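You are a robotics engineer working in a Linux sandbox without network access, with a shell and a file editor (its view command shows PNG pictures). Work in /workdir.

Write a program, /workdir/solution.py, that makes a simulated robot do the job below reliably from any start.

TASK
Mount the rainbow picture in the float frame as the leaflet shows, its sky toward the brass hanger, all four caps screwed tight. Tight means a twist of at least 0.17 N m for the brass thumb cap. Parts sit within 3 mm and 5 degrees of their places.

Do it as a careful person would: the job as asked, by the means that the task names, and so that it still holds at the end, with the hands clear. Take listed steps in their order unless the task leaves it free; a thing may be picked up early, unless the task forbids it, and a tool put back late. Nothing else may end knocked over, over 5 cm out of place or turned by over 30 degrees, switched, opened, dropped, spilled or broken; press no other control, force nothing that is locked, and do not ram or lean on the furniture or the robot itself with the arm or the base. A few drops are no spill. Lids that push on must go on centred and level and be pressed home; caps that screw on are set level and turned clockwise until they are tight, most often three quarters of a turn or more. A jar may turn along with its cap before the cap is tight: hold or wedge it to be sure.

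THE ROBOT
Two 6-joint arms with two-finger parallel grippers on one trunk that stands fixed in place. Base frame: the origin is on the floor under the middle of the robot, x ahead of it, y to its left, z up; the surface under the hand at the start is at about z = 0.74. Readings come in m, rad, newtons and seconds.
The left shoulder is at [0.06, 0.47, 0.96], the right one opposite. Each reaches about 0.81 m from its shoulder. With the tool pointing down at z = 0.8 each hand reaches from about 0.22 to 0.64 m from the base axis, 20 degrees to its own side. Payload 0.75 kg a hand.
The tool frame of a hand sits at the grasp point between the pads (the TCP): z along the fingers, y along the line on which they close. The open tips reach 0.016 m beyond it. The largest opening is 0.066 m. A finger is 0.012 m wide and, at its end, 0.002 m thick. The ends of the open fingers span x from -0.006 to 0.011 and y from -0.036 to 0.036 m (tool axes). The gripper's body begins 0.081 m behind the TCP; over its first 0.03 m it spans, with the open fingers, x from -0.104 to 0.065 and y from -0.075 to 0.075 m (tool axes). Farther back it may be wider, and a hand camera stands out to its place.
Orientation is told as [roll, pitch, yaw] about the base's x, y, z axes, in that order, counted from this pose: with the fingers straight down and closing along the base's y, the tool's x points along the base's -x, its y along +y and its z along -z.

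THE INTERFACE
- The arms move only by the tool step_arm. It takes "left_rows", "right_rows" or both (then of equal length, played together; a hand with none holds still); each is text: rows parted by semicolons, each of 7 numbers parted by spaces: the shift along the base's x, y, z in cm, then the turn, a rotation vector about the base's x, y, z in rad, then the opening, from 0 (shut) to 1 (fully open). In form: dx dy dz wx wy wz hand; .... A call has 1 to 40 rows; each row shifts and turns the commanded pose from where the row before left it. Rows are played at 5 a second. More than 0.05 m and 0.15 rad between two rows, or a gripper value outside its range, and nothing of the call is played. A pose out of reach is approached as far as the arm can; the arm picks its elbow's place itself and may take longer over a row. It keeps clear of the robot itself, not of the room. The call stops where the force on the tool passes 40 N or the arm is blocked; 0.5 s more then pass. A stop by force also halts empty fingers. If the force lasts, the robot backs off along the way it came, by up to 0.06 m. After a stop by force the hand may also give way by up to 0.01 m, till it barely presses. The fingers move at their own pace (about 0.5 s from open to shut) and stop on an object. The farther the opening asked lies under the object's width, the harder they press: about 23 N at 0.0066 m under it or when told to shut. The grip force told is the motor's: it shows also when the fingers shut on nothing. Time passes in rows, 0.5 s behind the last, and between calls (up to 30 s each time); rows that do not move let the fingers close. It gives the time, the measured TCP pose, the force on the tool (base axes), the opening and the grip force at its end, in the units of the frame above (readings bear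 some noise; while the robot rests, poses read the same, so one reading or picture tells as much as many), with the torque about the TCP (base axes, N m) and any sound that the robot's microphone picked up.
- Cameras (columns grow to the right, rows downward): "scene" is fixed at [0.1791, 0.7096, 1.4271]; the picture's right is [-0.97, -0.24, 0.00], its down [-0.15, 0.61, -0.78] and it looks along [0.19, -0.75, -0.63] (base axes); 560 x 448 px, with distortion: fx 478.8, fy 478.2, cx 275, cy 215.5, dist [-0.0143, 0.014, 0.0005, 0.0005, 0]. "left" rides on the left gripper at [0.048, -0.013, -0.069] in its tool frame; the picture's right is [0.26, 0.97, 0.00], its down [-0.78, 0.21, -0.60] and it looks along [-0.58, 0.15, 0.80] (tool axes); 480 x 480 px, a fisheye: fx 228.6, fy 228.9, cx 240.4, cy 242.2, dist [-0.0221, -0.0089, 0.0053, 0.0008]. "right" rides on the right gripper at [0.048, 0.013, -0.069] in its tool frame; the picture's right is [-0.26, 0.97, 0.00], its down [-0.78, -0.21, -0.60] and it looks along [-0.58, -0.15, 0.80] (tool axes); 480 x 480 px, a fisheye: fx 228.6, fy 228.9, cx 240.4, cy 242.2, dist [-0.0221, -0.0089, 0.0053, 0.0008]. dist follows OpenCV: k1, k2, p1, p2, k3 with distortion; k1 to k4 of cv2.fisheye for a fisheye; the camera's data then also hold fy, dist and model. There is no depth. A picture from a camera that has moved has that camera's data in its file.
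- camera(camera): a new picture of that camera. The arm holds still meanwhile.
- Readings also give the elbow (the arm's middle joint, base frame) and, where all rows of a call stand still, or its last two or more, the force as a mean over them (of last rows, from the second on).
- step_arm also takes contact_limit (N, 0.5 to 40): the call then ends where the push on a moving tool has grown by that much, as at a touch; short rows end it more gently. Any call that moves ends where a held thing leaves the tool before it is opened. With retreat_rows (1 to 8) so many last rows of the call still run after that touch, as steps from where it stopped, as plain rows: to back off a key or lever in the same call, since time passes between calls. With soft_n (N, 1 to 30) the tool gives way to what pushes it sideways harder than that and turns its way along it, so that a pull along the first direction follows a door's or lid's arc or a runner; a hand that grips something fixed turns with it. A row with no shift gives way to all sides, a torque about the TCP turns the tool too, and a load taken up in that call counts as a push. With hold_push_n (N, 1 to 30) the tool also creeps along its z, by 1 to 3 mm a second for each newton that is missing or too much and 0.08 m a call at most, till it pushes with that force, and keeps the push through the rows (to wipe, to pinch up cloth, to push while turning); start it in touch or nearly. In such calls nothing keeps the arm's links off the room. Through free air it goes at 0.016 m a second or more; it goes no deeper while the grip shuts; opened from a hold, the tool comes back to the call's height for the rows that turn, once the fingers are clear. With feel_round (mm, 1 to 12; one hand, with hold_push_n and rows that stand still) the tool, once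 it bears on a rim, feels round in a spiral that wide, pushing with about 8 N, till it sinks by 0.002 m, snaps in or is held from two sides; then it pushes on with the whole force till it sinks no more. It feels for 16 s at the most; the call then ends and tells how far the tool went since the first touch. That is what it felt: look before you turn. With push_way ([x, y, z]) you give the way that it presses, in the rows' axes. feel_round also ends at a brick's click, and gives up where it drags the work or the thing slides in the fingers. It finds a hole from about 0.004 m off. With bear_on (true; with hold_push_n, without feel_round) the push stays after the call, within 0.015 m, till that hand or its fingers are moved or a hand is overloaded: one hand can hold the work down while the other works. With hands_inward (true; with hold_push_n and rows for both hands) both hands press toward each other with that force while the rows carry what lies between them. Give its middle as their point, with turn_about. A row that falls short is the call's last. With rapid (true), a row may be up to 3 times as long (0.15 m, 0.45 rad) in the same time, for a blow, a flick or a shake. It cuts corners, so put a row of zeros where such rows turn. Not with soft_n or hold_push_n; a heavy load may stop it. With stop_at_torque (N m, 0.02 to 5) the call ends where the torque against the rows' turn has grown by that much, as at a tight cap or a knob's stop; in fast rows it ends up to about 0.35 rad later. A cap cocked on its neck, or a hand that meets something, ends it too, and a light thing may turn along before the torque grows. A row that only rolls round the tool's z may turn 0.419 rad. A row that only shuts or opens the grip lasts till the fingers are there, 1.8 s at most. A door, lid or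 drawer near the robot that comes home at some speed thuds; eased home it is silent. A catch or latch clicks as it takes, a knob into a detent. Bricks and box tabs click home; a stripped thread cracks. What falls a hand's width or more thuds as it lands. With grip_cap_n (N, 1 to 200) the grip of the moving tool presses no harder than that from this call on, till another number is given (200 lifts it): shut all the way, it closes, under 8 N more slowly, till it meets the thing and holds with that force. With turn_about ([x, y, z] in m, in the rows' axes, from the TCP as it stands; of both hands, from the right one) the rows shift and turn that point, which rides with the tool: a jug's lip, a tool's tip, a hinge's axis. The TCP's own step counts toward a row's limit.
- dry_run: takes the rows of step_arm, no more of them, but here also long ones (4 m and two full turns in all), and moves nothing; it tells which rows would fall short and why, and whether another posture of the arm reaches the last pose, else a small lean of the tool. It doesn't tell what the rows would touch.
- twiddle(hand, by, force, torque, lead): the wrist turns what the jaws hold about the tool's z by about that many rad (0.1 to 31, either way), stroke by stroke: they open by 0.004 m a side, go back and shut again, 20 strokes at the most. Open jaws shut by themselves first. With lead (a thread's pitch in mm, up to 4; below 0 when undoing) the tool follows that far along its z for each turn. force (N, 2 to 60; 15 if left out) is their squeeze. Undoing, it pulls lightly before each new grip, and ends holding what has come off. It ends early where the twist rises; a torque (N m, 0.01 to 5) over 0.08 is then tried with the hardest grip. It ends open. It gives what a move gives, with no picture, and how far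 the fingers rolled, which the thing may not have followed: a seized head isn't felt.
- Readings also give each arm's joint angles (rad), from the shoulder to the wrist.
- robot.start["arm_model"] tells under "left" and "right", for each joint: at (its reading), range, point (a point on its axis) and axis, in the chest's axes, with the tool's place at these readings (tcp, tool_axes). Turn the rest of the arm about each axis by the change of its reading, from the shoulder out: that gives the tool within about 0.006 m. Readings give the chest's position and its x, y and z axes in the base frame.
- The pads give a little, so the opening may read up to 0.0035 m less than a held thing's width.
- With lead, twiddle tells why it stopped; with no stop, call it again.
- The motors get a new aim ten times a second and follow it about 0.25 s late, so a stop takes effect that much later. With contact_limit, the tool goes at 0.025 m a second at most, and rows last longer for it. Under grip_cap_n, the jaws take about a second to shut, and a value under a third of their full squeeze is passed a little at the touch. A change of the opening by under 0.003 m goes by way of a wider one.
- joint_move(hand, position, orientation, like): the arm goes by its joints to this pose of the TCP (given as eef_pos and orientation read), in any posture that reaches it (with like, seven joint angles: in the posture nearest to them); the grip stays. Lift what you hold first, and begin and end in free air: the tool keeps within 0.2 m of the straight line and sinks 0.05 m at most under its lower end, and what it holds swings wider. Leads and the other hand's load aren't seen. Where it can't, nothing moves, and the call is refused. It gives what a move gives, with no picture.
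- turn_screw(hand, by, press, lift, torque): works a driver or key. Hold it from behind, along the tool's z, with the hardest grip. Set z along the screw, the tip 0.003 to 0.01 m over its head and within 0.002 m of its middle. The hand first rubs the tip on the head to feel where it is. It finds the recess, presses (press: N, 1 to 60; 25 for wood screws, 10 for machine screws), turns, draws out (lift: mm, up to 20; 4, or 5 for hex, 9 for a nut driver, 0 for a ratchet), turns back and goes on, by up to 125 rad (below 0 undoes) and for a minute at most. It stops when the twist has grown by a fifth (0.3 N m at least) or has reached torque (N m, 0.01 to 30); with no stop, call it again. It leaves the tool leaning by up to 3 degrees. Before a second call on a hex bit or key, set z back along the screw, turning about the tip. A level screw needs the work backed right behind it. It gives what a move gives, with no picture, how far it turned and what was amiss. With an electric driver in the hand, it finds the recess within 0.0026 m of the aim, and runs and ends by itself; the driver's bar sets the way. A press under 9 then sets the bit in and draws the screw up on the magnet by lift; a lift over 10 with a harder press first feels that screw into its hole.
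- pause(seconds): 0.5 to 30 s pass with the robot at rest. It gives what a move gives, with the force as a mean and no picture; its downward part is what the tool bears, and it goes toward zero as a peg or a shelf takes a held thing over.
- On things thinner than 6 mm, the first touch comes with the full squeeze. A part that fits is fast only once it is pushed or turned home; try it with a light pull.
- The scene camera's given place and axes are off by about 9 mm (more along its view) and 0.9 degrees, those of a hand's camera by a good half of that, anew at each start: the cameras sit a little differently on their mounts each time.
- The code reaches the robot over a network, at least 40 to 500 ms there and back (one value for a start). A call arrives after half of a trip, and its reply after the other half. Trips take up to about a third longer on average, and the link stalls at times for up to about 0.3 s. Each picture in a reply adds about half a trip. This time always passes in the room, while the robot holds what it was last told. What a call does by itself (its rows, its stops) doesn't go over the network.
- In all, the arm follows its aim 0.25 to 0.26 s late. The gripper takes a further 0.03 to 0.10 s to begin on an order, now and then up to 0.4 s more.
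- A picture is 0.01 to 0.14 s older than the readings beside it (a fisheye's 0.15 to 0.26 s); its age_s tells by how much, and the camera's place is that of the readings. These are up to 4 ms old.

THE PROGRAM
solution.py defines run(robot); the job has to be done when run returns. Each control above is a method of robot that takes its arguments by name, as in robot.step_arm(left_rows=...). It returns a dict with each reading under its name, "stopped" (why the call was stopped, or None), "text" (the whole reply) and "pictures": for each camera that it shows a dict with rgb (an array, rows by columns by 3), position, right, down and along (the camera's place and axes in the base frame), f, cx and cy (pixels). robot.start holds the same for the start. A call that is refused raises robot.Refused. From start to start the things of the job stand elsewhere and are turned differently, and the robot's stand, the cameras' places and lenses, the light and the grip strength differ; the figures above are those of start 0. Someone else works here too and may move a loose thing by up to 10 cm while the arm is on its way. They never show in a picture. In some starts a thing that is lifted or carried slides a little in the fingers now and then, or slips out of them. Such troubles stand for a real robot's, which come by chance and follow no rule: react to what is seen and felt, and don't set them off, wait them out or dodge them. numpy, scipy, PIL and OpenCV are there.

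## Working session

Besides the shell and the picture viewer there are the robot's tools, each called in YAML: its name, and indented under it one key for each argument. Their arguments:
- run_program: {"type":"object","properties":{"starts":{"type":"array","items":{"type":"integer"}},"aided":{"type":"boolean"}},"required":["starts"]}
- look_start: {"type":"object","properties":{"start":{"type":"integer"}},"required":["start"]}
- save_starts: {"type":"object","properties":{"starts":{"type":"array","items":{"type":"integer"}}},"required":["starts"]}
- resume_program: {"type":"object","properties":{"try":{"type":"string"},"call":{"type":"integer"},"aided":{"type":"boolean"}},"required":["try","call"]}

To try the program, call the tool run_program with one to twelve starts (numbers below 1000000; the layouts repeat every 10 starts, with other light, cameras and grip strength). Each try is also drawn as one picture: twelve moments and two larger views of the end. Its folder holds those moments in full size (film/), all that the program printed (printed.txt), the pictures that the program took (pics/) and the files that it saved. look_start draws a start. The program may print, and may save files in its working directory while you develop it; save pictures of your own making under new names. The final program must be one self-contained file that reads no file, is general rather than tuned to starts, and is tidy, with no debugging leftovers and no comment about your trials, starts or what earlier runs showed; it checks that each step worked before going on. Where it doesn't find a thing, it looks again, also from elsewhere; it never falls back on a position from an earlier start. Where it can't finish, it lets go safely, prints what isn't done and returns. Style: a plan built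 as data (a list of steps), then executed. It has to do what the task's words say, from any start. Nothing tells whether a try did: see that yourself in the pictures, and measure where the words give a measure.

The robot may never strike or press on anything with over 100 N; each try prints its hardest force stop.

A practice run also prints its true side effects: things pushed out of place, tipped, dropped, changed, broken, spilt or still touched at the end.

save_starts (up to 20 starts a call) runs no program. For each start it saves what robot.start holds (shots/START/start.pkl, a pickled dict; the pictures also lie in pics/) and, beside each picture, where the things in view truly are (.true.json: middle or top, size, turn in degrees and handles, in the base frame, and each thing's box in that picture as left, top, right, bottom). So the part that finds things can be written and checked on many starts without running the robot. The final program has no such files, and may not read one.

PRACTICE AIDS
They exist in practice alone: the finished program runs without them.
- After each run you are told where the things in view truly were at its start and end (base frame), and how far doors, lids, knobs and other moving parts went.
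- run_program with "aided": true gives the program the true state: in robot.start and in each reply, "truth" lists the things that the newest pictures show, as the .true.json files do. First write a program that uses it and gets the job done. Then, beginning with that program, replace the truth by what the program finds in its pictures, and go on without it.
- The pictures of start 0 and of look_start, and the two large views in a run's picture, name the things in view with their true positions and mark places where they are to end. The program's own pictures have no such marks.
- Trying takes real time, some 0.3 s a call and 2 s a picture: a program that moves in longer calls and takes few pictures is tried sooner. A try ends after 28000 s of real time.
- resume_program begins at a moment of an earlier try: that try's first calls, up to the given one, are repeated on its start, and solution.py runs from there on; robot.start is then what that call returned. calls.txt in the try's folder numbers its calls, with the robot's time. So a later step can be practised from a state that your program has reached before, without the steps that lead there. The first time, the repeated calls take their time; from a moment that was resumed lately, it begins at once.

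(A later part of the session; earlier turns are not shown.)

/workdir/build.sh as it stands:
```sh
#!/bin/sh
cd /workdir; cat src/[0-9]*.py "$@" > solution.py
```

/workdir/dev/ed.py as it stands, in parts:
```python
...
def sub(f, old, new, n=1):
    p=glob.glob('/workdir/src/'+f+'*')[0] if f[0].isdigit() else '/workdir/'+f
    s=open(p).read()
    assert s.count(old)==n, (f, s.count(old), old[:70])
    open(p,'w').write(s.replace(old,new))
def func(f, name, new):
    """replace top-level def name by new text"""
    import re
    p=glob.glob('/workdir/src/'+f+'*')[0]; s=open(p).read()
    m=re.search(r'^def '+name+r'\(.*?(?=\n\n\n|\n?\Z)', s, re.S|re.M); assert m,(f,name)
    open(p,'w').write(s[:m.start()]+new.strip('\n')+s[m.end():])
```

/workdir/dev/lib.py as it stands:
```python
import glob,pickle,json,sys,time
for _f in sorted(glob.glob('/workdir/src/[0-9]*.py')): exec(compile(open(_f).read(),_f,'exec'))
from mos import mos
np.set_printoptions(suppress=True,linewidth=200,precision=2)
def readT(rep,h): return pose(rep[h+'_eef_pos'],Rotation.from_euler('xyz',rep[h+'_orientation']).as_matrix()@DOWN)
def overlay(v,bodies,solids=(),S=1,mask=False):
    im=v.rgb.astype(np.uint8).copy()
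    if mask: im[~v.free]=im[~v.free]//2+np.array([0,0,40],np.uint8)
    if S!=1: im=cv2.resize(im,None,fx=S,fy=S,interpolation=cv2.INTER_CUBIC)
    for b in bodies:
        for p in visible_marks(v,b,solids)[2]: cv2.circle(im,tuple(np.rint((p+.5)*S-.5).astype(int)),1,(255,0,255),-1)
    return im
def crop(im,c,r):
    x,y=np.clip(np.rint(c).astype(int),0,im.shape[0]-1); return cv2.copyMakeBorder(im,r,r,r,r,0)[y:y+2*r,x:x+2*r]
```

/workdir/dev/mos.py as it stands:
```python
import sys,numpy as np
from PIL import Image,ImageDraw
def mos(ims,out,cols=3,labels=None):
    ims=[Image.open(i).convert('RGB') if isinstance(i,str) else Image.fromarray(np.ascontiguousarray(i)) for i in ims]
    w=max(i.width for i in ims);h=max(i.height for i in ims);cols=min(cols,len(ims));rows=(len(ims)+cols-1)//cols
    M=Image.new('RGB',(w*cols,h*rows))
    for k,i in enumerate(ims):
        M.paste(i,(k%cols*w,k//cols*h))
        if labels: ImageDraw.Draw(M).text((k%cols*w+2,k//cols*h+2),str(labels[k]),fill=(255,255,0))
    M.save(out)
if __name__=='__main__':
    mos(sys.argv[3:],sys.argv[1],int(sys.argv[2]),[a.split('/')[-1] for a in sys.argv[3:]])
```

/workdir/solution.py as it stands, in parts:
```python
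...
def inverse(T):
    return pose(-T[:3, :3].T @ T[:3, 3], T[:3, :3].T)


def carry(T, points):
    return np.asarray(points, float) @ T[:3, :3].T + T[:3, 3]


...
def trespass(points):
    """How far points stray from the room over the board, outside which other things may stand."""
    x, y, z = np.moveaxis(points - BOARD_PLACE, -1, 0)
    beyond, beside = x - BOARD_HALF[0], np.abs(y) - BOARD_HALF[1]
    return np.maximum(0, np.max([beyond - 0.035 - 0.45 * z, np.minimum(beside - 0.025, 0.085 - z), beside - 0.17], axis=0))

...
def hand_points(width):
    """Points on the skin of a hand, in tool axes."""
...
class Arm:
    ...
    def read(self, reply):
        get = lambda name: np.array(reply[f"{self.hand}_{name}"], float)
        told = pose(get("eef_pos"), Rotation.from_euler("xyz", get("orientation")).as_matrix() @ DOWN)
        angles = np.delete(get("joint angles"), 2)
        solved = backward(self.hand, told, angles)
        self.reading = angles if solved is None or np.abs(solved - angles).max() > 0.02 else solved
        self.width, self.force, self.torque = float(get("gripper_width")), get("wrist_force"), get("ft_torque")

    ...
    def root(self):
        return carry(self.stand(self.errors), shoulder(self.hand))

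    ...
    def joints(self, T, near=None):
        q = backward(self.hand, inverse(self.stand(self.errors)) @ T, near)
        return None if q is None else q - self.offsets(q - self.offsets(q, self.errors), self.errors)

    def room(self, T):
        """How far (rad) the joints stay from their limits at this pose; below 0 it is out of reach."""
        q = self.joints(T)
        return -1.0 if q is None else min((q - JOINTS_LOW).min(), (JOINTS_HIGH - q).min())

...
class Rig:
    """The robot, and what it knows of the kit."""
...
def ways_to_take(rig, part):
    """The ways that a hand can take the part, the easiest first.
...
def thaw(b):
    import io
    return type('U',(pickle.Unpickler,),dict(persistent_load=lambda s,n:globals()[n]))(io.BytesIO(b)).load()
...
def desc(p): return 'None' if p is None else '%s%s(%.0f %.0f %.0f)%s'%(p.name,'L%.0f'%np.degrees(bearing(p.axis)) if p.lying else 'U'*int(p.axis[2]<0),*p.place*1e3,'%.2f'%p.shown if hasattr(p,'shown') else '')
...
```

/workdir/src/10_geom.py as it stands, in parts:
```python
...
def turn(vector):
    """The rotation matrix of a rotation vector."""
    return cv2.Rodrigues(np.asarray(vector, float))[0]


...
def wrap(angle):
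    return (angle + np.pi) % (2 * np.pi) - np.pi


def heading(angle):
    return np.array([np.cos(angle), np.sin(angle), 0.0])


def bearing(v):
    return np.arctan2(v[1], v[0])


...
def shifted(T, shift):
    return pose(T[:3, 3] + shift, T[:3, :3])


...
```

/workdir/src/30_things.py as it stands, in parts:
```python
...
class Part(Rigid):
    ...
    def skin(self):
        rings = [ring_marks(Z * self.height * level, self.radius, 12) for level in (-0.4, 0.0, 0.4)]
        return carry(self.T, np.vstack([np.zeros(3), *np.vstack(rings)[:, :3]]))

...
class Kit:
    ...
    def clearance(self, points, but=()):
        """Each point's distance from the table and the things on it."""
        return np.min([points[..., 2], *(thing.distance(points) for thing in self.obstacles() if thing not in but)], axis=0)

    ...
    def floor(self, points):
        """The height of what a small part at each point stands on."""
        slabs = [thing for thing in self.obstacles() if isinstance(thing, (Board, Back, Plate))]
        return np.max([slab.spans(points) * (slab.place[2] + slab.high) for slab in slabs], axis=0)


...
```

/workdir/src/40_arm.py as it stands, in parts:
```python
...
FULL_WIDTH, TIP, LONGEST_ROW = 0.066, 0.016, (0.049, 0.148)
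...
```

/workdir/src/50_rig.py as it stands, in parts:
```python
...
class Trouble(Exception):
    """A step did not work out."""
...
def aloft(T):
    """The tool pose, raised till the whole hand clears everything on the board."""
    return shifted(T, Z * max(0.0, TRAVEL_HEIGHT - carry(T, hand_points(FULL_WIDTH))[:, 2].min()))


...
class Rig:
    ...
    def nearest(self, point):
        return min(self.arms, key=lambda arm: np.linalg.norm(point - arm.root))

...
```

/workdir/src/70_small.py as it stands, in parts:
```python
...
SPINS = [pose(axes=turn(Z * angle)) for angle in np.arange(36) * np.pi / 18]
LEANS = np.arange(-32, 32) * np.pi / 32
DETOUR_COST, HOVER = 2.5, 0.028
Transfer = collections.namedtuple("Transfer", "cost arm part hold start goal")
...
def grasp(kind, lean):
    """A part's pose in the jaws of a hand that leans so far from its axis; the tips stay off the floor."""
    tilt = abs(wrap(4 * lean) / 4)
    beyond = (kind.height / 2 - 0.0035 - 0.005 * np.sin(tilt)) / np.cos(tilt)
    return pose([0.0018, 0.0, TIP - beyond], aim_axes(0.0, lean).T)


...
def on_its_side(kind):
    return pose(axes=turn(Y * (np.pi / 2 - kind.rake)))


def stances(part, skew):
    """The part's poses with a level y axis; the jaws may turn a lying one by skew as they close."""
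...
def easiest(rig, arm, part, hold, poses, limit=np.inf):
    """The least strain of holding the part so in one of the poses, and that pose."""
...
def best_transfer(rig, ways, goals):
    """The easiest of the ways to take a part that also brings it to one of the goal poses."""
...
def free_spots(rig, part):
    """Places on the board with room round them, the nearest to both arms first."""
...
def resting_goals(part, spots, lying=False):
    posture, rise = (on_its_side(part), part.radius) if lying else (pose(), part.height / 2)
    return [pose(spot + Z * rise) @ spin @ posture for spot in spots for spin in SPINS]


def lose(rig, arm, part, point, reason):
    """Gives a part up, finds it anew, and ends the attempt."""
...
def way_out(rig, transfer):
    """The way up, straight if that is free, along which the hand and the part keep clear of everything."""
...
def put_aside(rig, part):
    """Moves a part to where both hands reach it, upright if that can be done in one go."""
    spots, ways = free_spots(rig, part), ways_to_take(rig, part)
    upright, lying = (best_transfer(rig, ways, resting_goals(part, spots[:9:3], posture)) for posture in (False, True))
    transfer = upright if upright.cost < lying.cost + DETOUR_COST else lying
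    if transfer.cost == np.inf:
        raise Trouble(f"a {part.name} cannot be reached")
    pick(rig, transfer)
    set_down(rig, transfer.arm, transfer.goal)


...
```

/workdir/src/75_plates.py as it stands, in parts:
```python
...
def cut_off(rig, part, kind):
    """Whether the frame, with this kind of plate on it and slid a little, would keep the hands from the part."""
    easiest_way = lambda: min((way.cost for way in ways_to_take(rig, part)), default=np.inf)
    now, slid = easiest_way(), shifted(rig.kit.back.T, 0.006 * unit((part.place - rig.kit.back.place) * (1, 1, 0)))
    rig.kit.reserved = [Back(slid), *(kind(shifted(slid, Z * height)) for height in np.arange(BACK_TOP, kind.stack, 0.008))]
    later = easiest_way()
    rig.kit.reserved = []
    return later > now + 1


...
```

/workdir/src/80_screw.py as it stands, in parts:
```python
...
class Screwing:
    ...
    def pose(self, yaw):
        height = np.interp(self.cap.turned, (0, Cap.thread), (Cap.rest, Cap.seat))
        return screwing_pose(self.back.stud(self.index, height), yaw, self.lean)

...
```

```bash
cd /workdir && cat src/62_parts.py; grep -n -E "==|TROUBLE|pick|parts|inspect" runs/015_start74/out.txt | head -50; grep -n -E "pick" runs/015_start64/out.txt | head; cat dev/fake.py | head -60
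```

```text
CELL = 0.0015
WORK_PLACE = np.array([[-0.2, -0.51], [0.28, 0.51]])


def open_to(kit, view, points):
    """Which of the points this view shows."""
    shown = view.shows(view.project(points))
    for screen in kit.screens():
        shown[shown] = ~screen.hides(view.place, points[shown])
    return shown


def spot_scores(kit, views, points):
    """For a level grid of points, how much the views show a small ring or a lone busy patch round each."""
    edges = busy = weight = np.zeros(points.shape[:2])
    for view in views:
        sight = view.place - points
        distance = np.linalg.norm(sight, axis=2)
        steepness = sight[..., 2] / distance
        share = open_to(kit, view, points) * (steepness > 0.45) * (0.2 * steepness / distance) ** 2
        seen = grain(view.colours(view.project(points)), 0.04)
        edges, busy, weight = edges + share * seen, busy + share * np.abs(seen), weight + share
    steps = np.arange(-16, 17) * CELL
    offsets = steps + 1j * steps[:, None]
    band = lambda radius, width=CELL: np.exp(-0.5 * ((np.abs(offsets) - radius) / width) ** 2)
    mean = lambda field, kernel: sum(cv2.filter2D(np.float32(part(field) / (weight + 0.05)), -1, part(kernel))
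                                     for part in (np.real, np.imag)) / np.abs(kernel).sum()
    rings = [mean(edges, ring * np.exp(2j * np.angle(offsets)))
             for ring in (band(HOLE_RADIUS) + band(Spacer.radius), band(Cap.radius - Cap.chamfer / 2))]
    disc = 1.0 * (np.abs(offsets) < Cap.radius)
    return np.max(rings, axis=0) + mean(busy, disc) - mean(busy, band(0.02, 0.002))


def likely_spots(kit, views, area, count):
    """The places in the area that most look as if a small part were there."""
    grid = np.dstack(np.meshgrid(*(np.arange(*span, CELL) for span in area.T), 0.0))
    floors, spots = kit.floor(grid).round(3), []
    for floor in np.unique(floors):
        score = spot_scores(kit, views, grid + Z * (floor + 0.014))
        peaks = (score == ndimage.maximum_filter(score, 19)) & (score > 0.25) & ndimage.maximum_filter(floors == floor, 13)
        spots += zip(score[peaks], grid[peaks])
    return [spot for _, spot in sorted(spots, key=lambda spot: -spot[0])[:count]]


def likeness(kit, views, part, shifts=np.zeros((1, 3))):
    """From 0 to 1, for each shift of the part: how well the edges in the views run along its outline."""
    agreement = []
    for view in views:
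        _, points, _, normals = visible_marks(view, part, kit.screens())
        pixels = np.rint(view.project(points[:, None] + shifts)).astype(int).clip(0, min(view.free.shape) - 1)
        agreement.append((view.grain[pixels[..., 1], pixels[..., 0]] * (normals @ (1, -1j))[:, None] ** 2).real)
    agreement = np.vstack(agreement)
    return agreement.sum(0) / (len(agreement) + 8)


def colours_at(kit, views, points):
    """The logs of the colours that the views show at the points."""
    return np.log(8 + np.vstack([view.colours(view.project(points[None]))[0][open_to(kit, view, points)] for view in views]))


def refit(kit, views, part, reach):
    """Slides the part, by up to reach, to where it shows best. Returns how well that is, from 0 to 1."""
    steps = np.linspace(-reach, reach, 21)
    shifts = np.array([(x, y, 0) for x in steps for y in steps])
    scores = likeness(kit, views, part, shifts) - 0.05 * (shifts ** 2).sum(1) / reach ** 2
    part.T, part.slack = shifted(part.T, shifts[scores.argmax()]), sliding(0.001, 0.12 * part.lying)
    fit = Fit(views, [part], kit.screens(), (3, 2))
    part.slack = slack()
    return (fit.support(part) + likeness(kit, views, part)[0]) / 2


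def plausible(kit, views, part):
    """Whether the part has the right colour, rests on something and is inside nothing."""
    inner = part.place + 0.6 * (part.skin() - part.place)
    warmth = colours_at(kit, views, inner) @ WARM
    foot = part.place[2] - (part.radius if part.lying else part.height / 2)
    return (len(warmth) > 0 and (np.quantile(warmth, 0.7) > 0.74) == isinstance(part, Cap)
            and abs(kit.floor(part.place) - foot) < 0.001 and kit.clearance(part.skin()).min() > -0.002)


def examine(kit, views, spot, kinds):
    """The standing or lying part that best explains what the views show at the spot, or None."""
    spot = spot * (1, 1, 0)
    top = spot + Z * (kit.floor(spot) + 0.014)
    views = [view for view in views if open_to(kit, view, top[None])[0]]
    views = sorted(views, key=lambda view: np.linalg.norm((view.place - top) * (1.5, 1.5, 1)))[:3]
    floors = {kit.floor(spot + heading(angle) * 0.012) for angle in np.arange(4) * np.pi / 2}
    best = None
    for yaw in (None, *np.arange(8) * np.pi / 8) if views else ():
        for kind, floor in itertools.product(kinds, floors):
            part = kind(pose(spot + Z * (floor + kind.height / 2)) if yaw is None else
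                        pose(spot + Z * (floor + kind.radius), turn(Z * yaw) @ turn(Y * np.pi / 2)))
            part.shown = refit(kit, views, part, 0.012) - 0.15 * (floor > BOARD_TOP)
            if (best is None or part.shown > best.shown) and plausible(kit, views, part):
                best = part
        if best and best.shown > 0.62:
            break
    return best


def hollowness(kit, views, part, end):
    """How much darker than its rim the middle of one end face is, in each view that faces it."""
    face = Z * end * part.height / 2
    points = carry(part.T, np.vstack([face, ring_marks(face, 0.0075, 8)[:, :3]]))
    facing = [view for view in views if unit(view.place - part.place) @ part.axis * end > 0.35 and open_to(kit, view, points).all()]
    lights = [colours_at(kit, [view], points) @ LIGHT for view in facing]
    return [np.quantile(light[1:], 0.3) - light[0] for light in lights]


def inspect(rig, guess):
    """Looks at a guessed part from several sides. Returns the part that is there, or None."""
    kit, arm, views = rig.kit, rig.nearest(guess.place), []
    rig.clear_way(arm)
    endwise = bearing(guess.axis) - bearing(guess.place - arm.root) if guess.lying else np.pi / 2
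    for twist in sorted(sorted(wrap(endwise + np.arange(4) * np.pi / 2), key=abs)[:3]):
        with contextlib.suppress(Trouble):
            views.append(rig.look_at(arm, guess.place, 0.15, twist, 0.0, 0.4))
    views = [view for view in views if view.placed] or views
    part = examine(kit, views, guess.place, [type(guess)])
    if part is None or part.shown < np.clip(0.84 - guess.shown, 0.3, 0.42):
        return None
    if sum(end * (depth - 0.2) for end in (1, -1) for depth in hollowness(kit, views, part, end)) > 0:
        part.T = part.T @ UPEND
    return part


def collect(rig, views, area=WORK_PLACE):
    """Adds the parts that the views show in the area to the kit; unclear ones get a closer look."""
    kit = rig.kit
    new = lambda point: all(np.linalg.norm((point - part.place)[:2]) > 0.017 for part in kit.parts)
    guesses = [examine(kit, views, spot, kit.missing()) for spot in likely_spots(kit, views, area, 30) if new(spot)]
    for guess in sorted(filter(None, guesses), key=lambda guess: -guess.shown):
        if guess.shown > 0.3 and type(guess) in kit.missing() and new(guess.place):
            part = guess if guess.shown > 0.64 and isinstance(guess, Spacer) and not guess.lying else inspect(rig, guess)
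            if part and new(part.place):
                kit.parts.append(part)


def take_stock(rig, needed=None):
    """Looks, each time from elsewhere, till everything is found, or else a thing of the needed kind."""
    kit = rig.kit
    at_hand = lambda: any(type(thing) is needed for thing in kit.parts + kit.plates)
    for _ in range(4):
        if at_hand() or len(kit.known) == 2 and not kit.missing():
            break
        collect(rig, survey(rig))
    if needed and not at_hand():
        raise Trouble(f"no {needed.name} was found")


def shows_at(rig, arm, part, goal):
    """Whether two close pictures show the part at the pose that goal() gives."""
    views = [rig.look_at(arm, goal()[:3, 3], 0.14, twist, 0.0, 0.3) for twist in (-0.7, 0.7)]
    part.T = goal()
    return refit(rig.kit, views, part, 0.003) > 0.42


def search_near(rig, part, point):
    """Looks for a part that has gone from this point: on a stud close by, round about, and then everywhere."""
    arm, back = rig.nearest(point), rig.kit.back
    rig.clear_way(arm)
    for index in range(len(STUDS)):
        seat = lambda: pose(back.stud(index, part.rest))
        close = np.linalg.norm((back.stud(index) - point)[:2]) < 0.015
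        if close and not back.on_stud(type(part), index) and shows_at(rig, arm, part, seat):
            return back.mount(part)
    point = np.r_[np.clip(point[:2], *WORK_PLACE * 0.8), BOARD_TOP]
    views = [rig.look_at(arm, point, 0.24, twist) for twist in (-1.3, 0.0, 1.3)]
    collect(rig, views, np.clip(point[:2] + [[-0.15], [0.15]], *WORK_PLACE))
    take_stock(rig)
1:0  == find the frame t=0 [0.0 0.0] 0.00 T(0 0 34 y-90 t0)
4:0  == find the parts t=0 [-0.1 -0.6] -0.09 T(0 0 34 y-90 t0)
6:32  inspect cap(111 -278 16)0.75 -> cap(111 -277 16)0.74 T(111 -277 16 y-53 t0)
8:38  inspect cap(109 -331 16)0.75 -> cap(109 -330 16)0.71 T(109 -330 16 y-131 t0)
10:44  inspect cap(25 -331 16)0.72 -> cap(25 -331 16)0.68 T(25 -331 16 y124 t0)
12:50  inspect cap(-143 -26 16)0.69 -> cap(-144 -24 16)0.73 T(-143 -25 16 y175 t0)
13:57  inspect spacerL13(170 322 9)0.59 -> spacerL-170(170 322 9)0.60 T(170 322 8 y-79 t90)
14:64  inspect spacerL1(186 -65 9)0.54 -> spacerL1(185 -64 9)0.64 T(186 -64 8 y-89 t90)
15:64  parts spacer(-156 298 18)0.78 cap(111 -277 16)0.74 cap(109 -330 16)0.71 cap(25 -331 16)0.68 spacer(131 205 18)0.70 cap(-144 -24 16)0.73 spacerL-170(170 322 9)0.60 spacerL1(185 -64 9)0.64
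16:64  == check which way the picture lies t=159 [-1.2 0.7] -0.08 T(0 0 34 y-90 t0)
19:69  == make room for the picture t=170 [-0.7 -0.9] -0.05 T(0 0 34 y-90 t0)
20:69  == mount the picture t=170 [-0.7 -0.9] -0.05 T(0 0 34 y-90 t0)
33:103  == put on the top left spacer t=250 [-0.1 0.2] 0.08 T(0 0 34 y-90 t0)
34:103  pick spacer(131 205 18)0.70 left cost 1.22 lean -39
35:106   refit pick 0.72 [130.1 207.2 18.0] T(131 206 18 y81 t0) sup 0.77
36:108   refit pick 0.73 [130.3 207.1 18.0] T(131 206 18 y81 t0) sup 0.87
37:110   refit pick 0.66 [130.5 206.9 18.0] T(131 206 18 y81 t0) sup 0.83
38:112   refit pick 0.66 [130.5 207.2 18.0] T(131 206 18 y81 t0) sup 0.81
48:132  == put on the top right spacer t=311 [1.0 0.4] -0.14 T(0 0 34 y-90 t0)
49:132  pick spacerL-170(170 322 9)0.60 left cost 1.89 lean -45
50:134   refit pick 0.51 [170.1 322.1 9.0] T(170 322 8 y-79 t90) sup 0.73
51:136   refit pick 0.59 [170.4 322.0 9.0] T(170 322 8 y-79 t90) sup 0.72
52:138   refit pick 0.51 [172.1 322.5 9.0] T(170 322 8 y-79 t90) sup 0.58
53:140   refit pick 0.51 [172.1 322.4 9.0] T(170 322 8 y-79 t90) sup 0.60
54:142   refit pick 0.49 [172.2 322.0 9.0] T(170 322 8 y-79 t90) sup 0.61
59:151  TROUBLE a spacer cannot be reached
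60:154  TROUBLE a spacer cannot be reached
61:156  TROUBLE a spacer cannot be reached
62:158  TROUBLE a spacer cannot be reached
20:69  pick spacerL0(185 -64 9)0.68 right cost 4.95 lean 129
21:72   refit pick 0.58 [185.6 -63.7 9.0] T(186 -64 8 y-89 t90) sup 0.78
22:74   refit pick 0.58 [185.5 -63.6 9.0] T(186 -64 8 y-89 t90) sup 0.76
23:76   refit pick 0.56 [185.9 -63.6 9.0] T(186 -64 8 y-89 t90) sup 0.77
24:78   refit pick 0.60 [185.1 -63.9 9.0] T(186 -64 8 y-89 t90) sup 0.78
25:80   refit pick 0.54 [186.3 -63.5 9.0] T(186 -64 8 y-89 t90) sup 0.78
44:122  pick spacerL10(170 322 9)0.68 left cost 1.76 lean -51
45:125   refit pick 0.54 [169.9 322.1 9.0] T(170 321 8 y-79 t90) sup 0.76
46:127   refit pick 0.58 [170.2 321.4 9.0] T(170 321 8 y-79 t90) sup 0.77
47:129   refit pick 0.54 [171.8 321.8 9.0] T(170 321 8 y-79 t90) sup 0.69
# kinematic stand-in to catch exceptions before a real run
from lib import *
class FakeBot:
    Refused=type('Refused',(Exception,),{})
    def __init__(s,n):
        s.start=pickle.load(open(f'../shots/{n}/start.pkl','rb')); s.r={k:v for k,v in s.start.items()}; s.q={h:np.delete(s.r[h+'_joint angles'],2) for h in HANDS}; s.C={}; s.r['time']=0
        s.start['truth']=json.load(open(f'../shots/{n}/pics/000_right.true.json'))['things']
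        for h in HANDS: a=Arm(h); a.aim=s.q[h]; s.C[h]=a.command()
    def step_arm(s,**k):
        s.r['text']=''; s.r['stopped']=None
        for h in HANDS:
            rows=k.get(h+'_rows','').split(';'); assert len(rows)<=40
            if not rows[0]: continue
            for row in rows:
                v=np.array(row.split(),float); assert np.linalg.norm(v[:3])<5 and np.linalg.norm(v[3:6])<.15 and 0<=v[6]<=1,v
                s.C[h]=nudged(s.C[h],np.r_[v[:3]/100,v[3:6]]); q=backward(h,s.C[h],s.q[h]); a,b=gravity_levers(h,q); q=q+a*(0,.027,.035,.07,.07,0)+b*(0,.038,0,0,0,0)
                if np.abs(q).max()>3.04 or not .1<q[4]<2.2: print('LIMIT',h,q)
                s.q[h]=np.clip(s.q[h],q-DEAD_BAND,q+DEAD_BAND)
            T=forward(h,s.q[h]); s.r.update({h+'_eef_pos':T[:3,3],h+'_orientation':Rotation.from_matrix(T[:3,:3]@DOWN).as_euler('xyz'),h+'_joint angles':np.insert(s.q[h],2,0),h+'_gripper_width':v[6]*.066}); n=len(rows)
        s.r['time']+=.8+.2*n; return dict(s.r)
    def camera(s,camera):
        p=dict(s.start['pictures'][camera]); T=forward(camera,s.q[camera])@MOUNTS[camera]; p.update(rgb=p['rgb']*0,position=T[:3,3],right=T[:3,0],down=T[:3,1],along=T[:3,2]); return {'pictures':{camera:p}}
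if __name__=='__main__':
    exec(open('../solution.py').read())
    for n in sys.argv[1:]: b=FakeBot(int(n)); run(b); print(n,b.r['time'])
```

```bash
cd /workdir/dev && cat lib.py && cat > w74.py <<'EOF'
from lib import *
exec(open('../solution.py').read())
def load(run,call):
    D=pickle.load(open(f'../runs/{run}/log.pkl','rb')); 
    call=max(c for c in D['snaps'] if c<=call)
    rig=Rig.__new__(Rig); rig.kit,rig.arms=thaw(D['snaps'][call]); return rig
if __name__=='__main__':
  for run,call in (('015_start74',69),('015_start74',132),('015_start64',69)):
    rig=load(run,call); print(run,call,[a.root.round(3) for a in rig.arms])
    for p in rig.kit.parts:
        W=ways_to_take(rig,p); print(' ',desc(p),len(W),[round(np.linalg.norm(p.place-a.root),3) for a in rig.arms])
        for w in W[:(4 if p.lying else 1)]:
            T=w.start@inverse(w.hold); print('     ',w.arm.hand,'%.2f'%w.cost,'cross',round(w.hold[1,2]),'tilt',np.degrees(np.arccos(-T[2,2])).round(),w.arm.joints(T).round(2),'room %.2f'%w.arm.room(T),'tresp',trespass(carry(T,hand_points(.032))).max().round(3))
EOF
OMP_NUM_THREADS=1 python w74.py
```

```text
import glob,pickle,json,sys,time
for _f in sorted(glob.glob('/workdir/src/[0-9]*.py')): exec(compile(open(_f).read(),_f,'exec'))
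from mos import mos
np.set_printoptions(suppress=True,linewidth=200,precision=2)
def readT(rep,h): return pose(rep[h+'_eef_pos'],Rotation.from_euler('xyz',rep[h+'_orientation']).as_matrix()@DOWN)
def overlay(v,bodies,solids=(),S=1,mask=False):
    im=v.rgb.astype(np.uint8).copy()
    if mask: im[~v.free]=im[~v.free]//2+np.array([0,0,40],np.uint8)
    if S!=1: im=cv2.resize(im,None,fx=S,fy=S,interpolation=cv2.INTER_CUBIC)
    for b in bodies:
        for p in visible_marks(v,b,solids)[2]: cv2.circle(im,tuple(np.rint((p+.5)*S-.5).astype(int)),1,(255,0,255),-1)
    return im
def crop(im,c,r):
    x,y=np.clip(np.rint(c).astype(int),0,im.shape[0]-1); return cv2.copyMakeBorder(im,r,r,r,r,0)[y:y+2*r,x:x+2*r]
015_start74 69 [array([-0.45,  0.57,  0.22]), array([-0.46, -0.36,  0.22])]
  spacer(-156 298 18)0.78 41 [np.float64(0.451), np.float64(0.753)]
      left 0.14 cross 0 tilt 17.0 [ 0.87  0.46  2.07 -0.49  0.49 -1.82] room 0.27 tresp 0.0
  cap(111 -277 16)0.74 36 [np.float64(1.039), np.float64(0.607)]
      right 0.01 cross 0 tilt 6.0 [ 0.17  0.99  0.95 -0.05  1.21 -1.87] room 0.23 tresp 0.0
  cap(109 -330 16)0.71 38 [np.float64(1.082), np.float64(0.6)]
      right 0.00 cross 0 tilt 0.0 [0.04 1.   0.93 0.05 1.25 0.06] room 0.22 tresp 0.0
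  cap(25 -331 16)0.68 28 [np.float64(1.042), np.float64(0.522)]
      right 0.00 cross 0 tilt 0.0 [0.05 0.71 1.5  0.05 0.96 0.06] room 0.50 tresp 0.0
  spacer(131 205 18)0.70 27 [np.float64(0.716), np.float64(0.841)]
      left 0.58 cross 0 tilt 39.0 [ 0.53  1.03  1.02  0.28  0.43 -0.36] room 0.18 tresp 0.0
  cap(-144 -24 16)0.73 62 [np.float64(0.703), np.float64(0.503)]
      right 0.00 cross 0 tilt 0.0 [0.81 0.65 1.61 0.05 0.91 0.82] room 0.56 tresp 0.0
  spacerL-170(170 322 9)0.60 28 [np.float64(0.7), np.float64(0.951)]
      left 0.67 cross 0 tilt 34.0 [ 0.49  1.11  0.85 -0.5   0.78  0.98] room 0.11 tresp 0.0
      left 0.82 cross 0 tilt 34.0 [ 0.49  1.1   0.87 -0.51  0.77 -2.14] room 0.11 tresp 0.0
      left 0.92 cross 0 tilt 28.0 [ 0.47  1.16  0.72 -0.36  0.91 -2.3 ] room 0.06 tresp 0.0
      left 0.93 cross 0 tilt 39.0 [ 0.51  1.07  0.97 -0.7   0.68  1.18] room 0.14 tresp 0.0
  spacerL1(185 -64 9)0.64 0 [np.float64(0.924), np.float64(0.738)]
015_start74 132 [array([-0.45,  0.57,  0.22]), array([-0.46, -0.36,  0.22])]
  spacer(-156 298 18)0.78 69 [np.float64(0.45), np.float64(0.754)]
      left 0.00 cross 0 tilt 0.0 [0.75 0.52 1.88 0.02 0.74 0.76] room 0.52 tresp 0.0
  cap(111 -277 16)0.74 36 [np.float64(1.038), np.float64(0.607)]
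      right 0.01 cross 0 tilt 6.0 [ 0.17  0.99  0.95 -0.05  1.21 -1.87] room 0.23 tresp 0.0
  cap(109 -330 16)0.71 38 [np.float64(1.081), np.float64(0.6)]
      right 0.01 cross 0 tilt 0.0 [0.04 1.   0.93 0.05 1.25 0.06] room 0.22 tresp 0.0
  cap(25 -331 16)0.68 28 [np.float64(1.041), np.float64(0.522)]
      right 0.00 cross 0 tilt 0.0 [0.05 0.71 1.5  0.05 0.96 0.06] room 0.50 tresp 0.0
  cap(-144 -24 16)0.73 62 [np.float64(0.701), np.float64(0.503)]
      right 0.00 cross 0 tilt 0.0 [0.81 0.65 1.61 0.05 0.91 0.82] room 0.56 tresp 0.0
  spacerL-170(170 322 9)0.60 32 [np.float64(0.699), np.float64(0.951)]
      left 0.65 cross 0 tilt 34.0 [ 0.49  1.1   0.86 -0.5   0.78  0.99] room 0.11 tresp 0.0
      left 0.80 cross 0 tilt 34.0 [ 0.5   1.09  0.89 -0.51  0.77 -2.14] room 0.12 tresp 0.0
      left 0.81 cross 0 tilt 28.0 [ 0.48  1.15  0.74 -0.36  0.9  -2.29] room 0.07 tresp 0.0
      left 0.92 cross 0 tilt 39.0 [ 0.51  1.07  0.98 -0.7   0.68  1.18] room 0.15 tresp 0.0
  spacerL1(185 -64 9)0.64 0 [np.float64(0.923), np.float64(0.738)]
015_start64 69 [array([-0.45,  0.57,  0.22]), array([-0.45, -0.36,  0.22])]
  spacer(-156 298 18)0.82 41 [np.float64(0.451), np.float64(0.752)]
      left 0.15 cross 0 tilt 17.0 [ 0.87  0.46  2.07 -0.48  0.49 -1.82] room 0.27 tresp 0.0
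  cap(109 -330 16)0.75 38 [np.float64(1.082), np.float64(0.599)]
      right 0.00 cross 0 tilt 0.0 [0.04 0.99 0.94 0.05 1.25 0.05] room 0.22 tresp 0.0
  spacer(131 206 18)0.76 27 [np.float64(0.716), np.float64(0.84)]
      left 0.58 cross 0 tilt 39.0 [ 0.53  1.03  1.02  0.28  0.43 -0.36] room 0.18 tresp 0.0
  cap(111 -278 16)0.78 36 [np.float64(1.039), np.float64(0.606)]
      right 0.02 cross 0 tilt 6.0 [ 0.17  1.    0.92 -0.05  1.24 -1.7 ] room 0.22 tresp 0.0
  cap(25 -331 16)0.72 29 [np.float64(1.042), np.float64(0.521)]
      right 0.00 cross 0 tilt 0.0 [0.05 0.71 1.5  0.05 0.96 0.06] room 0.51 tresp 0.0
  cap(-144 -25 16)0.75 62 [np.float64(0.703), np.float64(0.501)]
      right 0.00 cross 0 tilt 0.0 [0.81 0.65 1.62 0.05 0.91 0.82] room 0.57 tresp 0.0
  spacerL10(170 322 9)0.68 28 [np.float64(0.7), np.float64(0.949)]
      left 0.66 cross 0 tilt 34.0 [ 0.49  1.11  0.86 -0.5   0.77  0.97] room 0.11 tresp 0.0
      left 0.76 cross 0 tilt 34.0 [ 0.49  1.1   0.88 -0.5   0.76 -2.16] room 0.12 tresp 0.0
      left 0.87 cross 0 tilt 39.0 [ 0.51  1.07  0.98 -0.69  0.67  1.16] room 0.14 tresp 0.0
      left 0.87 cross 0 tilt 28.0 [ 0.47  1.15  0.73 -0.35  0.9  -2.31] room 0.06 tresp 0.0
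  spacerL0(185 -64 9)0.68 2 [np.float64(0.924), np.float64(0.736)]
      right 2.68 cross 0 tilt 39.0 [ 0.44  1.13  0.85 -0.09  0.52  0.19] room 0.09 tresp 0.008
      right 4.47 cross 0 tilt 39.0 [ 0.44  1.13  0.85 -0.09  0.52  0.19] room 0.09 tresp 0.008
```

```bash
cd /workdir/dev && cat > w74b.py <<'EOF'
from w74 import *
rig=load('015_start74',69); arm=rig.arms[1]; p=rig.kit.parts[-1]
def detail(T,opening):
    points=carry(T,hand_points(opening)); margins=np.interp(hand_points(opening)[:,2],(-0.05,TIP),(0.006,0.001))
    c=rig.kit.clearance(points,[p]); k=(c/margins).argmin()
    return arm.room(T),arm.room(aloft(T)),c[k]/margins[k],c[k]*1e3,hand_points(opening)[k]*1e3,points[k]*1e3
for skew in (0,.2,.35,.5):
  for roll in (0,.17,-.17):
   for lift in (0,.003):
    best=None
    for tilt in np.radians(np.arange(30,55,1.5)):
        start=pose(p.place+Z*lift,turn(Z*(bearing(p.axis)+skew)))@on_its_side(p)@pose(axes=turn(Z*roll))
        T=start@inverse(grasp(p,np.pi/2+tilt)); d=detail(T,.032)
        if d[0]>.02 and (best is None or d[2]>best[1][2]): best=(tilt,d)
    if best: print(skew,roll,lift,'tilt %.0f'%np.degrees(best[0]),np.array(best[1][:4]),*best[1][4:])
EOF
OMP_NUM_THREADS=1 python w74b.py
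```

```text
0 0 0 tilt 42 [0.03 0.19 0.55 3.29] [ 65. -30. -66.] [ 86.16 -95.78  25.49]
0 0 0.003 tilt 40 [0.02 0.16 1.36 8.16] [  65.  -10. -100.] [ 64.22 -76.18  56.91]
0 0.17 0 tilt 34 [ 0.03  0.12 -0.19 -0.19] [  8.  -18.3  16. ] [182.52 -80.98  -0.19]
0 0.17 0.003 tilt 34 [ 0.03  0.12  1.86 11.18] [  65.  -10. -100.] [ 69.91 -85.6   66.62]
0 -0.17 0 tilt 54 [ 0.02  0.23 -1.06 -6.38] [ 65. -10. -83.] [ 70.99 -75.03  15.82]
0 -0.17 0.003 tilt 53 [ 0.03  0.22 -1.01 -6.05] [ 65.  30. -83.] [ 70.37 -35.1   15.05]
0.2 0 0 tilt 36 [0.02 0.12 1.6  9.63] [  65.   10. -100.] [ 68.66 -79.64  63.14]
0.2 0 0.003 tilt 36 [ 0.03  0.12  1.89 11.33] [  65.   10. -100.] [ 68.66 -79.64  66.14]
0.2 0.17 0 tilt 34 [ 0.04  0.15 -0.19 -0.19] [  8.  -18.3  16. ] [185.97 -81.23  -0.19]
0.2 0.17 0.003 tilt 33 [0.02 0.08 2.84 2.84] [  8.  -18.3  16. ] [185.85 -81.26   2.84]
0.2 -0.17 0 tilt 40 [ 0.03  0.19 -0.28 -0.28] [ 8.  18.3 16. ] [179.08 -47.96  -0.28]
0.2 -0.17 0.003 tilt 40 [0.03 0.19 0.58 3.51] [ 65.  30. -66.] [ 81.35 -53.47  25.71]
0.35 0 0 tilt 36 [0.04 0.16 1.36 8.18] [  65.   30. -100.] [ 65.11 -78.26  63.14]
0.35 0 0.003 tilt 34 [ 0.02  0.09  2.21 13.26] [  65.   30. -100.] [ 66.51 -77.72  69.13]
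0.35 0.17 0 tilt 34 [ 0.02  0.11 -0.19 -0.19] [  8.  -18.3  16. ] [188.55 -80.96  -0.19]
0.35 0.17 0.003 tilt 34 [ 0.03  0.11  2.8  16.79] [ 65.  30. -83.] [ 78.27 -81.46  59.58]
0.35 -0.17 0 tilt 38 [ 0.04  0.18 -0.24 -0.24] [ 8.  18.3 16. ] [176.53 -49.18  -0.24]
0.35 -0.17 0.003 tilt 36 [0.02 0.11 1.48 8.89] [  65.   10. -100.] [ 69.07 -88.51  63.66]
0.5 0 0 tilt 36 [ 0.04  0.16  1.98 11.88] [  65.   30. -100.] [ 68.6  -96.09  63.14]
0.5 0 0.003 tilt 34 [ 0.02  0.09  2.58 15.48] [  65.   30. -100.] [ 69.9  -95.35  69.13]
0.5 0.17 0 tilt 38 [ 0.03  0.17 -0.24 -0.24] [  8.  -18.3  16. ] [191.26 -80.18  -0.24]
0.5 0.17 0.003 tilt 38 [0.04 0.17 2.76 2.76] [  8.  -18.3  16. ] [191.26 -80.18   2.76]
0.5 -0.17 0 tilt 34 [ 0.03  0.12 -0.19 -0.19] [ 8.  18.3 16. ] [174.21 -50.8   -0.19]
0.5 -0.17 0.003 tilt 34 [0.03 0.12 0.95 5.7 ] [  65.   30. -100.] [ 65.33 -87.33  63.23]
```

```bash
cd /workdir && cp -r src old/src_v4 && cd dev && cat ed.py && cat > p1.py <<'EOF'
from ed import *
func('70','ways_to_take','''def ways_to_take(rig, part, thorough=False):
    """The ways that a hand can take the part, the easiest first; where they are few, the search is thorough.

    High grips, skew grips, grips on the end faces and those that bring the camera low cost extra.
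    """
    if part.lying:
        lifts, skews, quarters = (0.0, 0.002)[:1 + thorough], (0.0, -0.35, 0.35, -0.2, 0.2)[:3 + 2 * thorough], (0, 1, -1)
    else:
        lifts, skews, quarters = (0.0, 0.003, 0.006)[:2 + thorough], [0.0], [0]
    ways = []
    for arm, lift, skew, quarter in itertools.product(rig.arms, lifts, skews, quarters):
        poses = [shifted(T, Z * lift) for T in stances(part, skew)]
        for lean in np.linspace(-np.pi, np.pi, 192 if thorough else 64, endpoint=False):
            hold = grasp(part, lean) @ pose(axes=turn(X * quarter * np.pi / 2))
            cost, raised = easiest(rig, arm, part, hold, poses)
            cost += 230 * lift + 2 * abs(skew) + 0.5 * abs(quarter) + 3 * max(0.0, np.sin(lean)) ** 2
            if cost < np.inf:
                start = shifted(raised, -Z * lift)
                ways.append(Transfer(cost, arm, part, hold @ inverse(raised) @ start, start, None))
    return sorted(ways, key=lambda way: way.cost) if thorough or len(ways) > 4 else ways_to_take(rig, part, True)
''')
sub('70','LEANS = np.arange(-32, 32) * np.pi / 32\n','')
sub('70','''        raise Trouble(f"a {part.name} cannot be reached")''','''        lose(rig, rig.nearest(part.place), part, part.place, "cannot be reached")''')
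EOF
python p1.py && cd .. && grep -n LEANS src/*.py; ./build.sh dev/harness.py && cd dev && cat > w74c.py <<'EOF'
from w74 import *
for run,call in (('015_start74',69),('015_start64',69)):
    rig=load(run,call); print(run,call)
    for p in rig.kit.parts[-2:]:
        t=time.time(); W=ways_to_take(rig,p); print(' ',desc(p),len(W),'%.1fs'%(time.time()-t),cut_off(rig,p,Panel))
        for w in W[:6]:
            T=w.start@inverse(w.hold); print('     ',w.arm.hand,'%.2f'%w.cost,'cross',round(w.hold[1,2]),'skew %.2f'%(wrap(2*(bearing(w.start[:3,2])-bearing(p.axis)))/2),w.hold[:3,3]*1e3,'tilt',np.degrees(np.arccos(-T[2,2])).round(),'room %.2f'%w.arm.room(T),'clear',(rig.kit.clearance(carry(T,hand_points(.032)[hand_points(.032)[:,2]<-.03]),[p]).min()*1e3).round(1))
        spots=free_spots(rig,p); t=time.time()
        for posture in (False,True):
            w=best_transfer(rig,W,resting_goals(p,spots[:9:3],posture))
            if w.cost<np.inf: T=w.start@inverse(w.hold); print('   ->',posture,'%.2f'%w.cost,'skew %.2f'%(wrap(2*(bearing(w.start[:3,2])-bearing(p.axis)))/2),w.hold[:3,3]*1e3,'tilt',np.degrees(np.arccos(-T[2,2])).round(),way_out(rig,w),'%.1fs'%(time.time()-t))
EOF
OMP_NUM_THREADS=1 python w74c.py
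```

```text
import glob
def sub(f, old, new, n=1):
    p=glob.glob('/workdir/src/'+f+'*')[0] if f[0].isdigit() else '/workdir/'+f
    s=open(p).read()
    assert s.count(old)==n, (f, s.count(old), old[:70])
    open(p,'w').write(s.replace(old,new))
def func(f, name, new):
    """replace top-level def name by new text"""
    import re
    p=glob.glob('/workdir/src/'+f+'*')[0]; s=open(p).read()
    m=re.search(r'^def '+name+r'\(.*?(?=\n\n\n|\n?\Z)', s, re.S|re.M); assert m,(f,name)
    open(p,'w').write(s[:m.start()]+new.strip('\n')+s[m.end():])
015_start74 69
  spacerL-170(170 322 9)0.60 28 0.4s False
      left 0.67 cross 0 skew 0.00 [ 1.8   0.   12.73] tilt 34.0 room 0.11 clear 30.3
      left 0.82 cross 0 skew 0.00 [ 1.8   0.   12.73] tilt 34.0 room 0.11 clear 14.8
      left 0.92 cross 0 skew 0.00 [ 1.8   0.   12.44] tilt 28.0 room 0.06 clear 24.3
      left 0.93 cross 0 skew 0.00 [ 1.8   0.   12.99] tilt 39.0 room 0.14 clear 21.0
      left 1.09 cross 0 skew 0.00 [ 1.8   0.   12.44] tilt 28.0 room 0.05 clear 35.8
      left 1.14 cross 0 skew -0.35 [ 1.8   0.   12.73] tilt 34.0 room 0.19 clear 30.3
   -> False 1.91 skew 0.00 [ 1.8   0.   13.22] tilt 45.0 [0. 0. 1.] 0.5s
   -> True 3.09 skew 0.00 [ 1.8   0.   12.73] tilt 34.0 [0. 0. 1.] 0.7s
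  spacerL1(185 -64 9)0.64 12 2.1s False
      right 2.71 cross 0 skew 0.20 [ 1.8  0.  12.9] tilt 37.0 room 0.04 clear 7.4
      right 2.89 cross 0 skew 0.00 [ 3.12  0.   14.57] tilt 41.0 room 0.03 clear 6.6
      right 3.01 cross 0 skew 0.20 [ 3.02  0.   14.49] tilt 37.0 room 0.05 clear 8.0
      right 3.05 cross 0 skew 0.35 [ 1.8   0.   12.82] tilt 36.0 room 0.04 clear 8.9
      right 3.28 cross 0 skew 0.35 [ 3.02  0.   14.49] tilt 37.0 room 0.07 clear 6.6
      right 3.30 cross 0 skew 0.35 [ 2.96  0.   14.44] tilt 36.0 room 0.04 clear 10.2
   -> False 4.22 skew 0.00 [ 3.12  0.   14.57] tilt 41.0 [0. 0. 1.] 0.8s
   -> True 5.03 skew 0.20 [ 1.8  0.  12.9] tilt 37.0 [0. 0. 1.] 1.0s
015_start64 69
  spacerL10(170 322 9)0.68 28 0.3s False
      left 0.66 cross 0 skew 0.00 [ 1.8   0.   12.73] tilt 34.0 room 0.11 clear 30.3
      left 0.76 cross 0 skew 0.00 [ 1.8   0.   12.73] tilt 34.0 room 0.12 clear 14.8
      left 0.87 cross 0 skew 0.00 [ 1.8   0.   12.99] tilt 39.0 room 0.14 clear 21.0
      left 0.87 cross 0 skew 0.00 [ 1.8   0.   12.44] tilt 28.0 room 0.06 clear 24.4
      left 1.04 cross 0 skew 0.00 [ 1.8   0.   12.44] tilt 28.0 room 0.05 clear 35.8
      left 1.14 cross 0 skew -0.35 [ 1.8   0.   12.73] tilt 34.0 room 0.19 clear 30.3
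   -> False 1.83 skew 0.00 [ 1.8   0.   13.22] tilt 45.0 [0. 0. 1.] 0.5s
   -> True 3.08 skew 0.00 [ 1.8   0.   12.73] tilt 34.0 [0. 0. 1.] 0.7s
  spacerL0(185 -64 9)0.68 26 2.1s False
      right 2.38 cross 0 skew 0.20 [ 1.8   0.   12.99] tilt 39.0 room 0.07 clear 7.0
      right 2.51 cross 0 skew 0.20 [ 1.8  0.  12.9] tilt 37.0 room 0.05 clear 8.4
      right 2.60 cross 0 skew 0.20 [ 1.8   0.   12.82] tilt 36.0 room 0.02 clear 11.1
      right 2.68 cross 0 skew 0.35 [ 1.8   0.   12.99] tilt 39.0 room 0.09 clear 6.3
      right 2.72 cross 0 skew 0.35 [ 1.8  0.  12.9] tilt 37.0 room 0.07 clear 7.5
      right 2.73 cross 0 skew 0.20 [ 3.07  0.   14.53] tilt 39.0 room 0.07 clear 7.0
   -> False 4.17 skew -0.00 [ 3.12  0.   14.57] tilt 41.0 [0. 0. 1.] 1.7s
   -> True 4.64 skew 0.20 [ 1.8   0.   12.99] tilt 39.0 [0. 0. 1.] 1.9s
```

```bash
cd /workdir/dev && cat > p2.py <<'EOF'
from ed import *
sub('75','    return later > now + 1\n','    return later > np.clip(DETOUR_COST, now + 0.05, now + 1)\n')
EOF
python p2.py && cd .. && ./build.sh dev/harness.py && cd dev && cat > w74d.py <<'EOF'
from w74 import *
rig=load('015_start74',69)
print([ (desc(p),cut_off(rig,p,Panel),cut_off(rig,p,Pane)) for p in rig.kit.parts])
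arm=rig.arms[0]
for kind in (Spacer,Cap):
  for d in (.68,.70,.71,.72,.73):
    xy=arm.root+heading(-.55)*d
    p=kind(pose((xy[0],xy[1],kind.height/2+rig.kit.floor(xy*(1,1,0))))); rig.kit.parts=[p]; t=time.time(); W=ways_to_take(rig,p)
    print(kind.name,d,desc(p),np.linalg.norm(p.place-arm.root).round(3),len(W),[round(w.cost,2) for w in W[:2]],'%.1fs'%(time.time()-t))
EOF
OMP_NUM_THREADS=1 python w74d.py; grep -h -B3 -A3 "cannot be reached" ../runs/01[1-4]_start53/out.txt | head -20
```

```text
[('spacer(-156 298 18)0.78', np.False_, np.False_), ('cap(111 -277 16)0.74', np.False_, np.False_), ('cap(109 -330 16)0.71', np.False_, np.False_), ('cap(25 -331 16)0.68', np.False_, np.False_), ('spacer(131 205 18)0.70', np.False_, np.False_), ('cap(-144 -24 16)0.73', np.False_, np.False_), ('spacerL-170(170 322 9)0.60', np.False_, np.False_), ('spacerL1(185 -64 9)0.64', np.True_, np.True_)]
spacer 0.68 spacer(133 220 18) 0.71 36 [np.float64(0.52), np.float64(0.55)] 0.9s
spacer 0.7 spacer(150 209 9) 0.732 0 [] 4.0s
spacer 0.71 spacer(158 204 9) 0.741 12 [np.float64(3.18), np.float64(3.21)] 3.4s
spacer 0.72 spacer(167 199 9) 0.751 26 [np.float64(2.63), np.float64(2.64)] 3.0s
spacer 0.73 spacer(176 194 9) 0.761 12 [np.float64(2.59), np.float64(2.82)] 2.5s
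cap 0.68 cap(133 220 16) 0.711 18 [np.float64(0.56), np.float64(0.58)] 0.5s
cap 0.7 cap(150 209 8) 0.732 0 [] 2.2s
cap 0.71 cap(158 204 8) 0.742 0 [] 1.7s
cap 0.72 cap(167 199 8) 0.751 11 [np.float64(3.21), np.float64(3.38)] 1.5s
cap 0.73 cap(176 194 8) 0.761 7 [np.float64(4.26), np.float64(4.32)] 1.2s
201   refit release 0.50 [-59.9 84.4 35.2] T(-59 85 36 y-130 t0) sup 0.79
205   refit shows_at 0.58 [-59.3 85.0 35.2] T(-59 85 36 y-130 t0) sup 0.83
205  == put on the bottom right spacer t=425 [-0.1 0.2] -0.09 T(0 0 34 y-90 t0)
205  TROUBLE a spacer cannot be reached
208  TROUBLE a spacer cannot be reached
210  TROUBLE a spacer cannot be reached
212  TROUBLE a spacer cannot be reached
216  end t=441
```

```bash
cd /workdir/dev && grep -h -E "parts|LOST" ../runs/01[1-4]_start53/out.txt | tail -3; cat > w74e.py <<'EOF'
from w74 import *
import sys
rng=np.random.default_rng(int(sys.argv[1]))
tot=bad=0
for n in range(60+int(sys.argv[1]),70,2):
    D=pickle.load(open(f'../runs/015_start{n}/log.pkl','rb'))
    for c in sorted(D['snaps']):
        rig=load(f'015_start{n}',c)
        if len(rig.kit.plates)==1 and len(rig.kit.parts)==8: break
    parts=list(rig.kit.parts)
    for p in parts:
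        T0=p.T
        for k in range(3):
            p.T=shifted(T0,heading(rng.uniform(0,6.3))*rng.uniform(.04,.1)); 
            p.T[2,3]=rig.kit.floor(p.place)+(p.radius if p.lying else p.height/2)
            if rig.kit.clearance(p.skin(),[p]).min()<-.001 or len({round(float(rig.kit.floor(p.place+heading(a)*.012)),3) for a in range(6)})>1 or rig.kit.floor(p.place)>.01: continue
            W=ways_to_take(rig,p); tot+=1
            if not W: bad+=1; print(n,desc(p),[np.linalg.norm(p.place-a.root).round(3) for a in rig.arms],flush=True)
        p.T=T0
print(bad,tot)
EOF
(OMP_NUM_THREADS=1 python w74e.py 0 > /tmp/e0.txt &  OMP_NUM_THREADS=1 python w74e.py 1 > /tmp/e1.txt; wait); cat /tmp/e0.txt /tmp/e1.txt
```

```text
50  parts spacer(-140 136 18)0.80 cap(164 -119 8)0.73 spacer(-167 227 18)0.74 cap(46 -213 16)0.74 cap(1 -145 16)0.75 cap(47 -155 16)0.75 spacer(-131 53 18)0.72 spacer(171 229 9)0.71
158  LOST spacer(170 231 9)0.71 was no longer in its place 31.40 T(199 178 9 y127 t0)
171  parts cap(164 -119 8)0.73 cap(46 -213 16)0.74 cap(1 -145 16)0.75 cap(47 -155 16)0.75 spacer(-131 53 18)0.72 spacerU(199 179 9)0.58
60 spacer(-227 67 9)0.75 [np.float64(0.518), np.float64(0.541)]
64 cap(19 -297 16)0.75 [np.float64(1.01), np.float64(0.518)]
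64 spacer(212 227 9)0.76 [np.float64(0.775), np.float64(0.913)]
64 spacerL10(203 251 9)0.68 [np.float64(0.757), np.float64(0.923)]
68 cap(240 -103 8)0.73 [np.float64(0.962), np.float64(0.787)]
5 80
0 75
```

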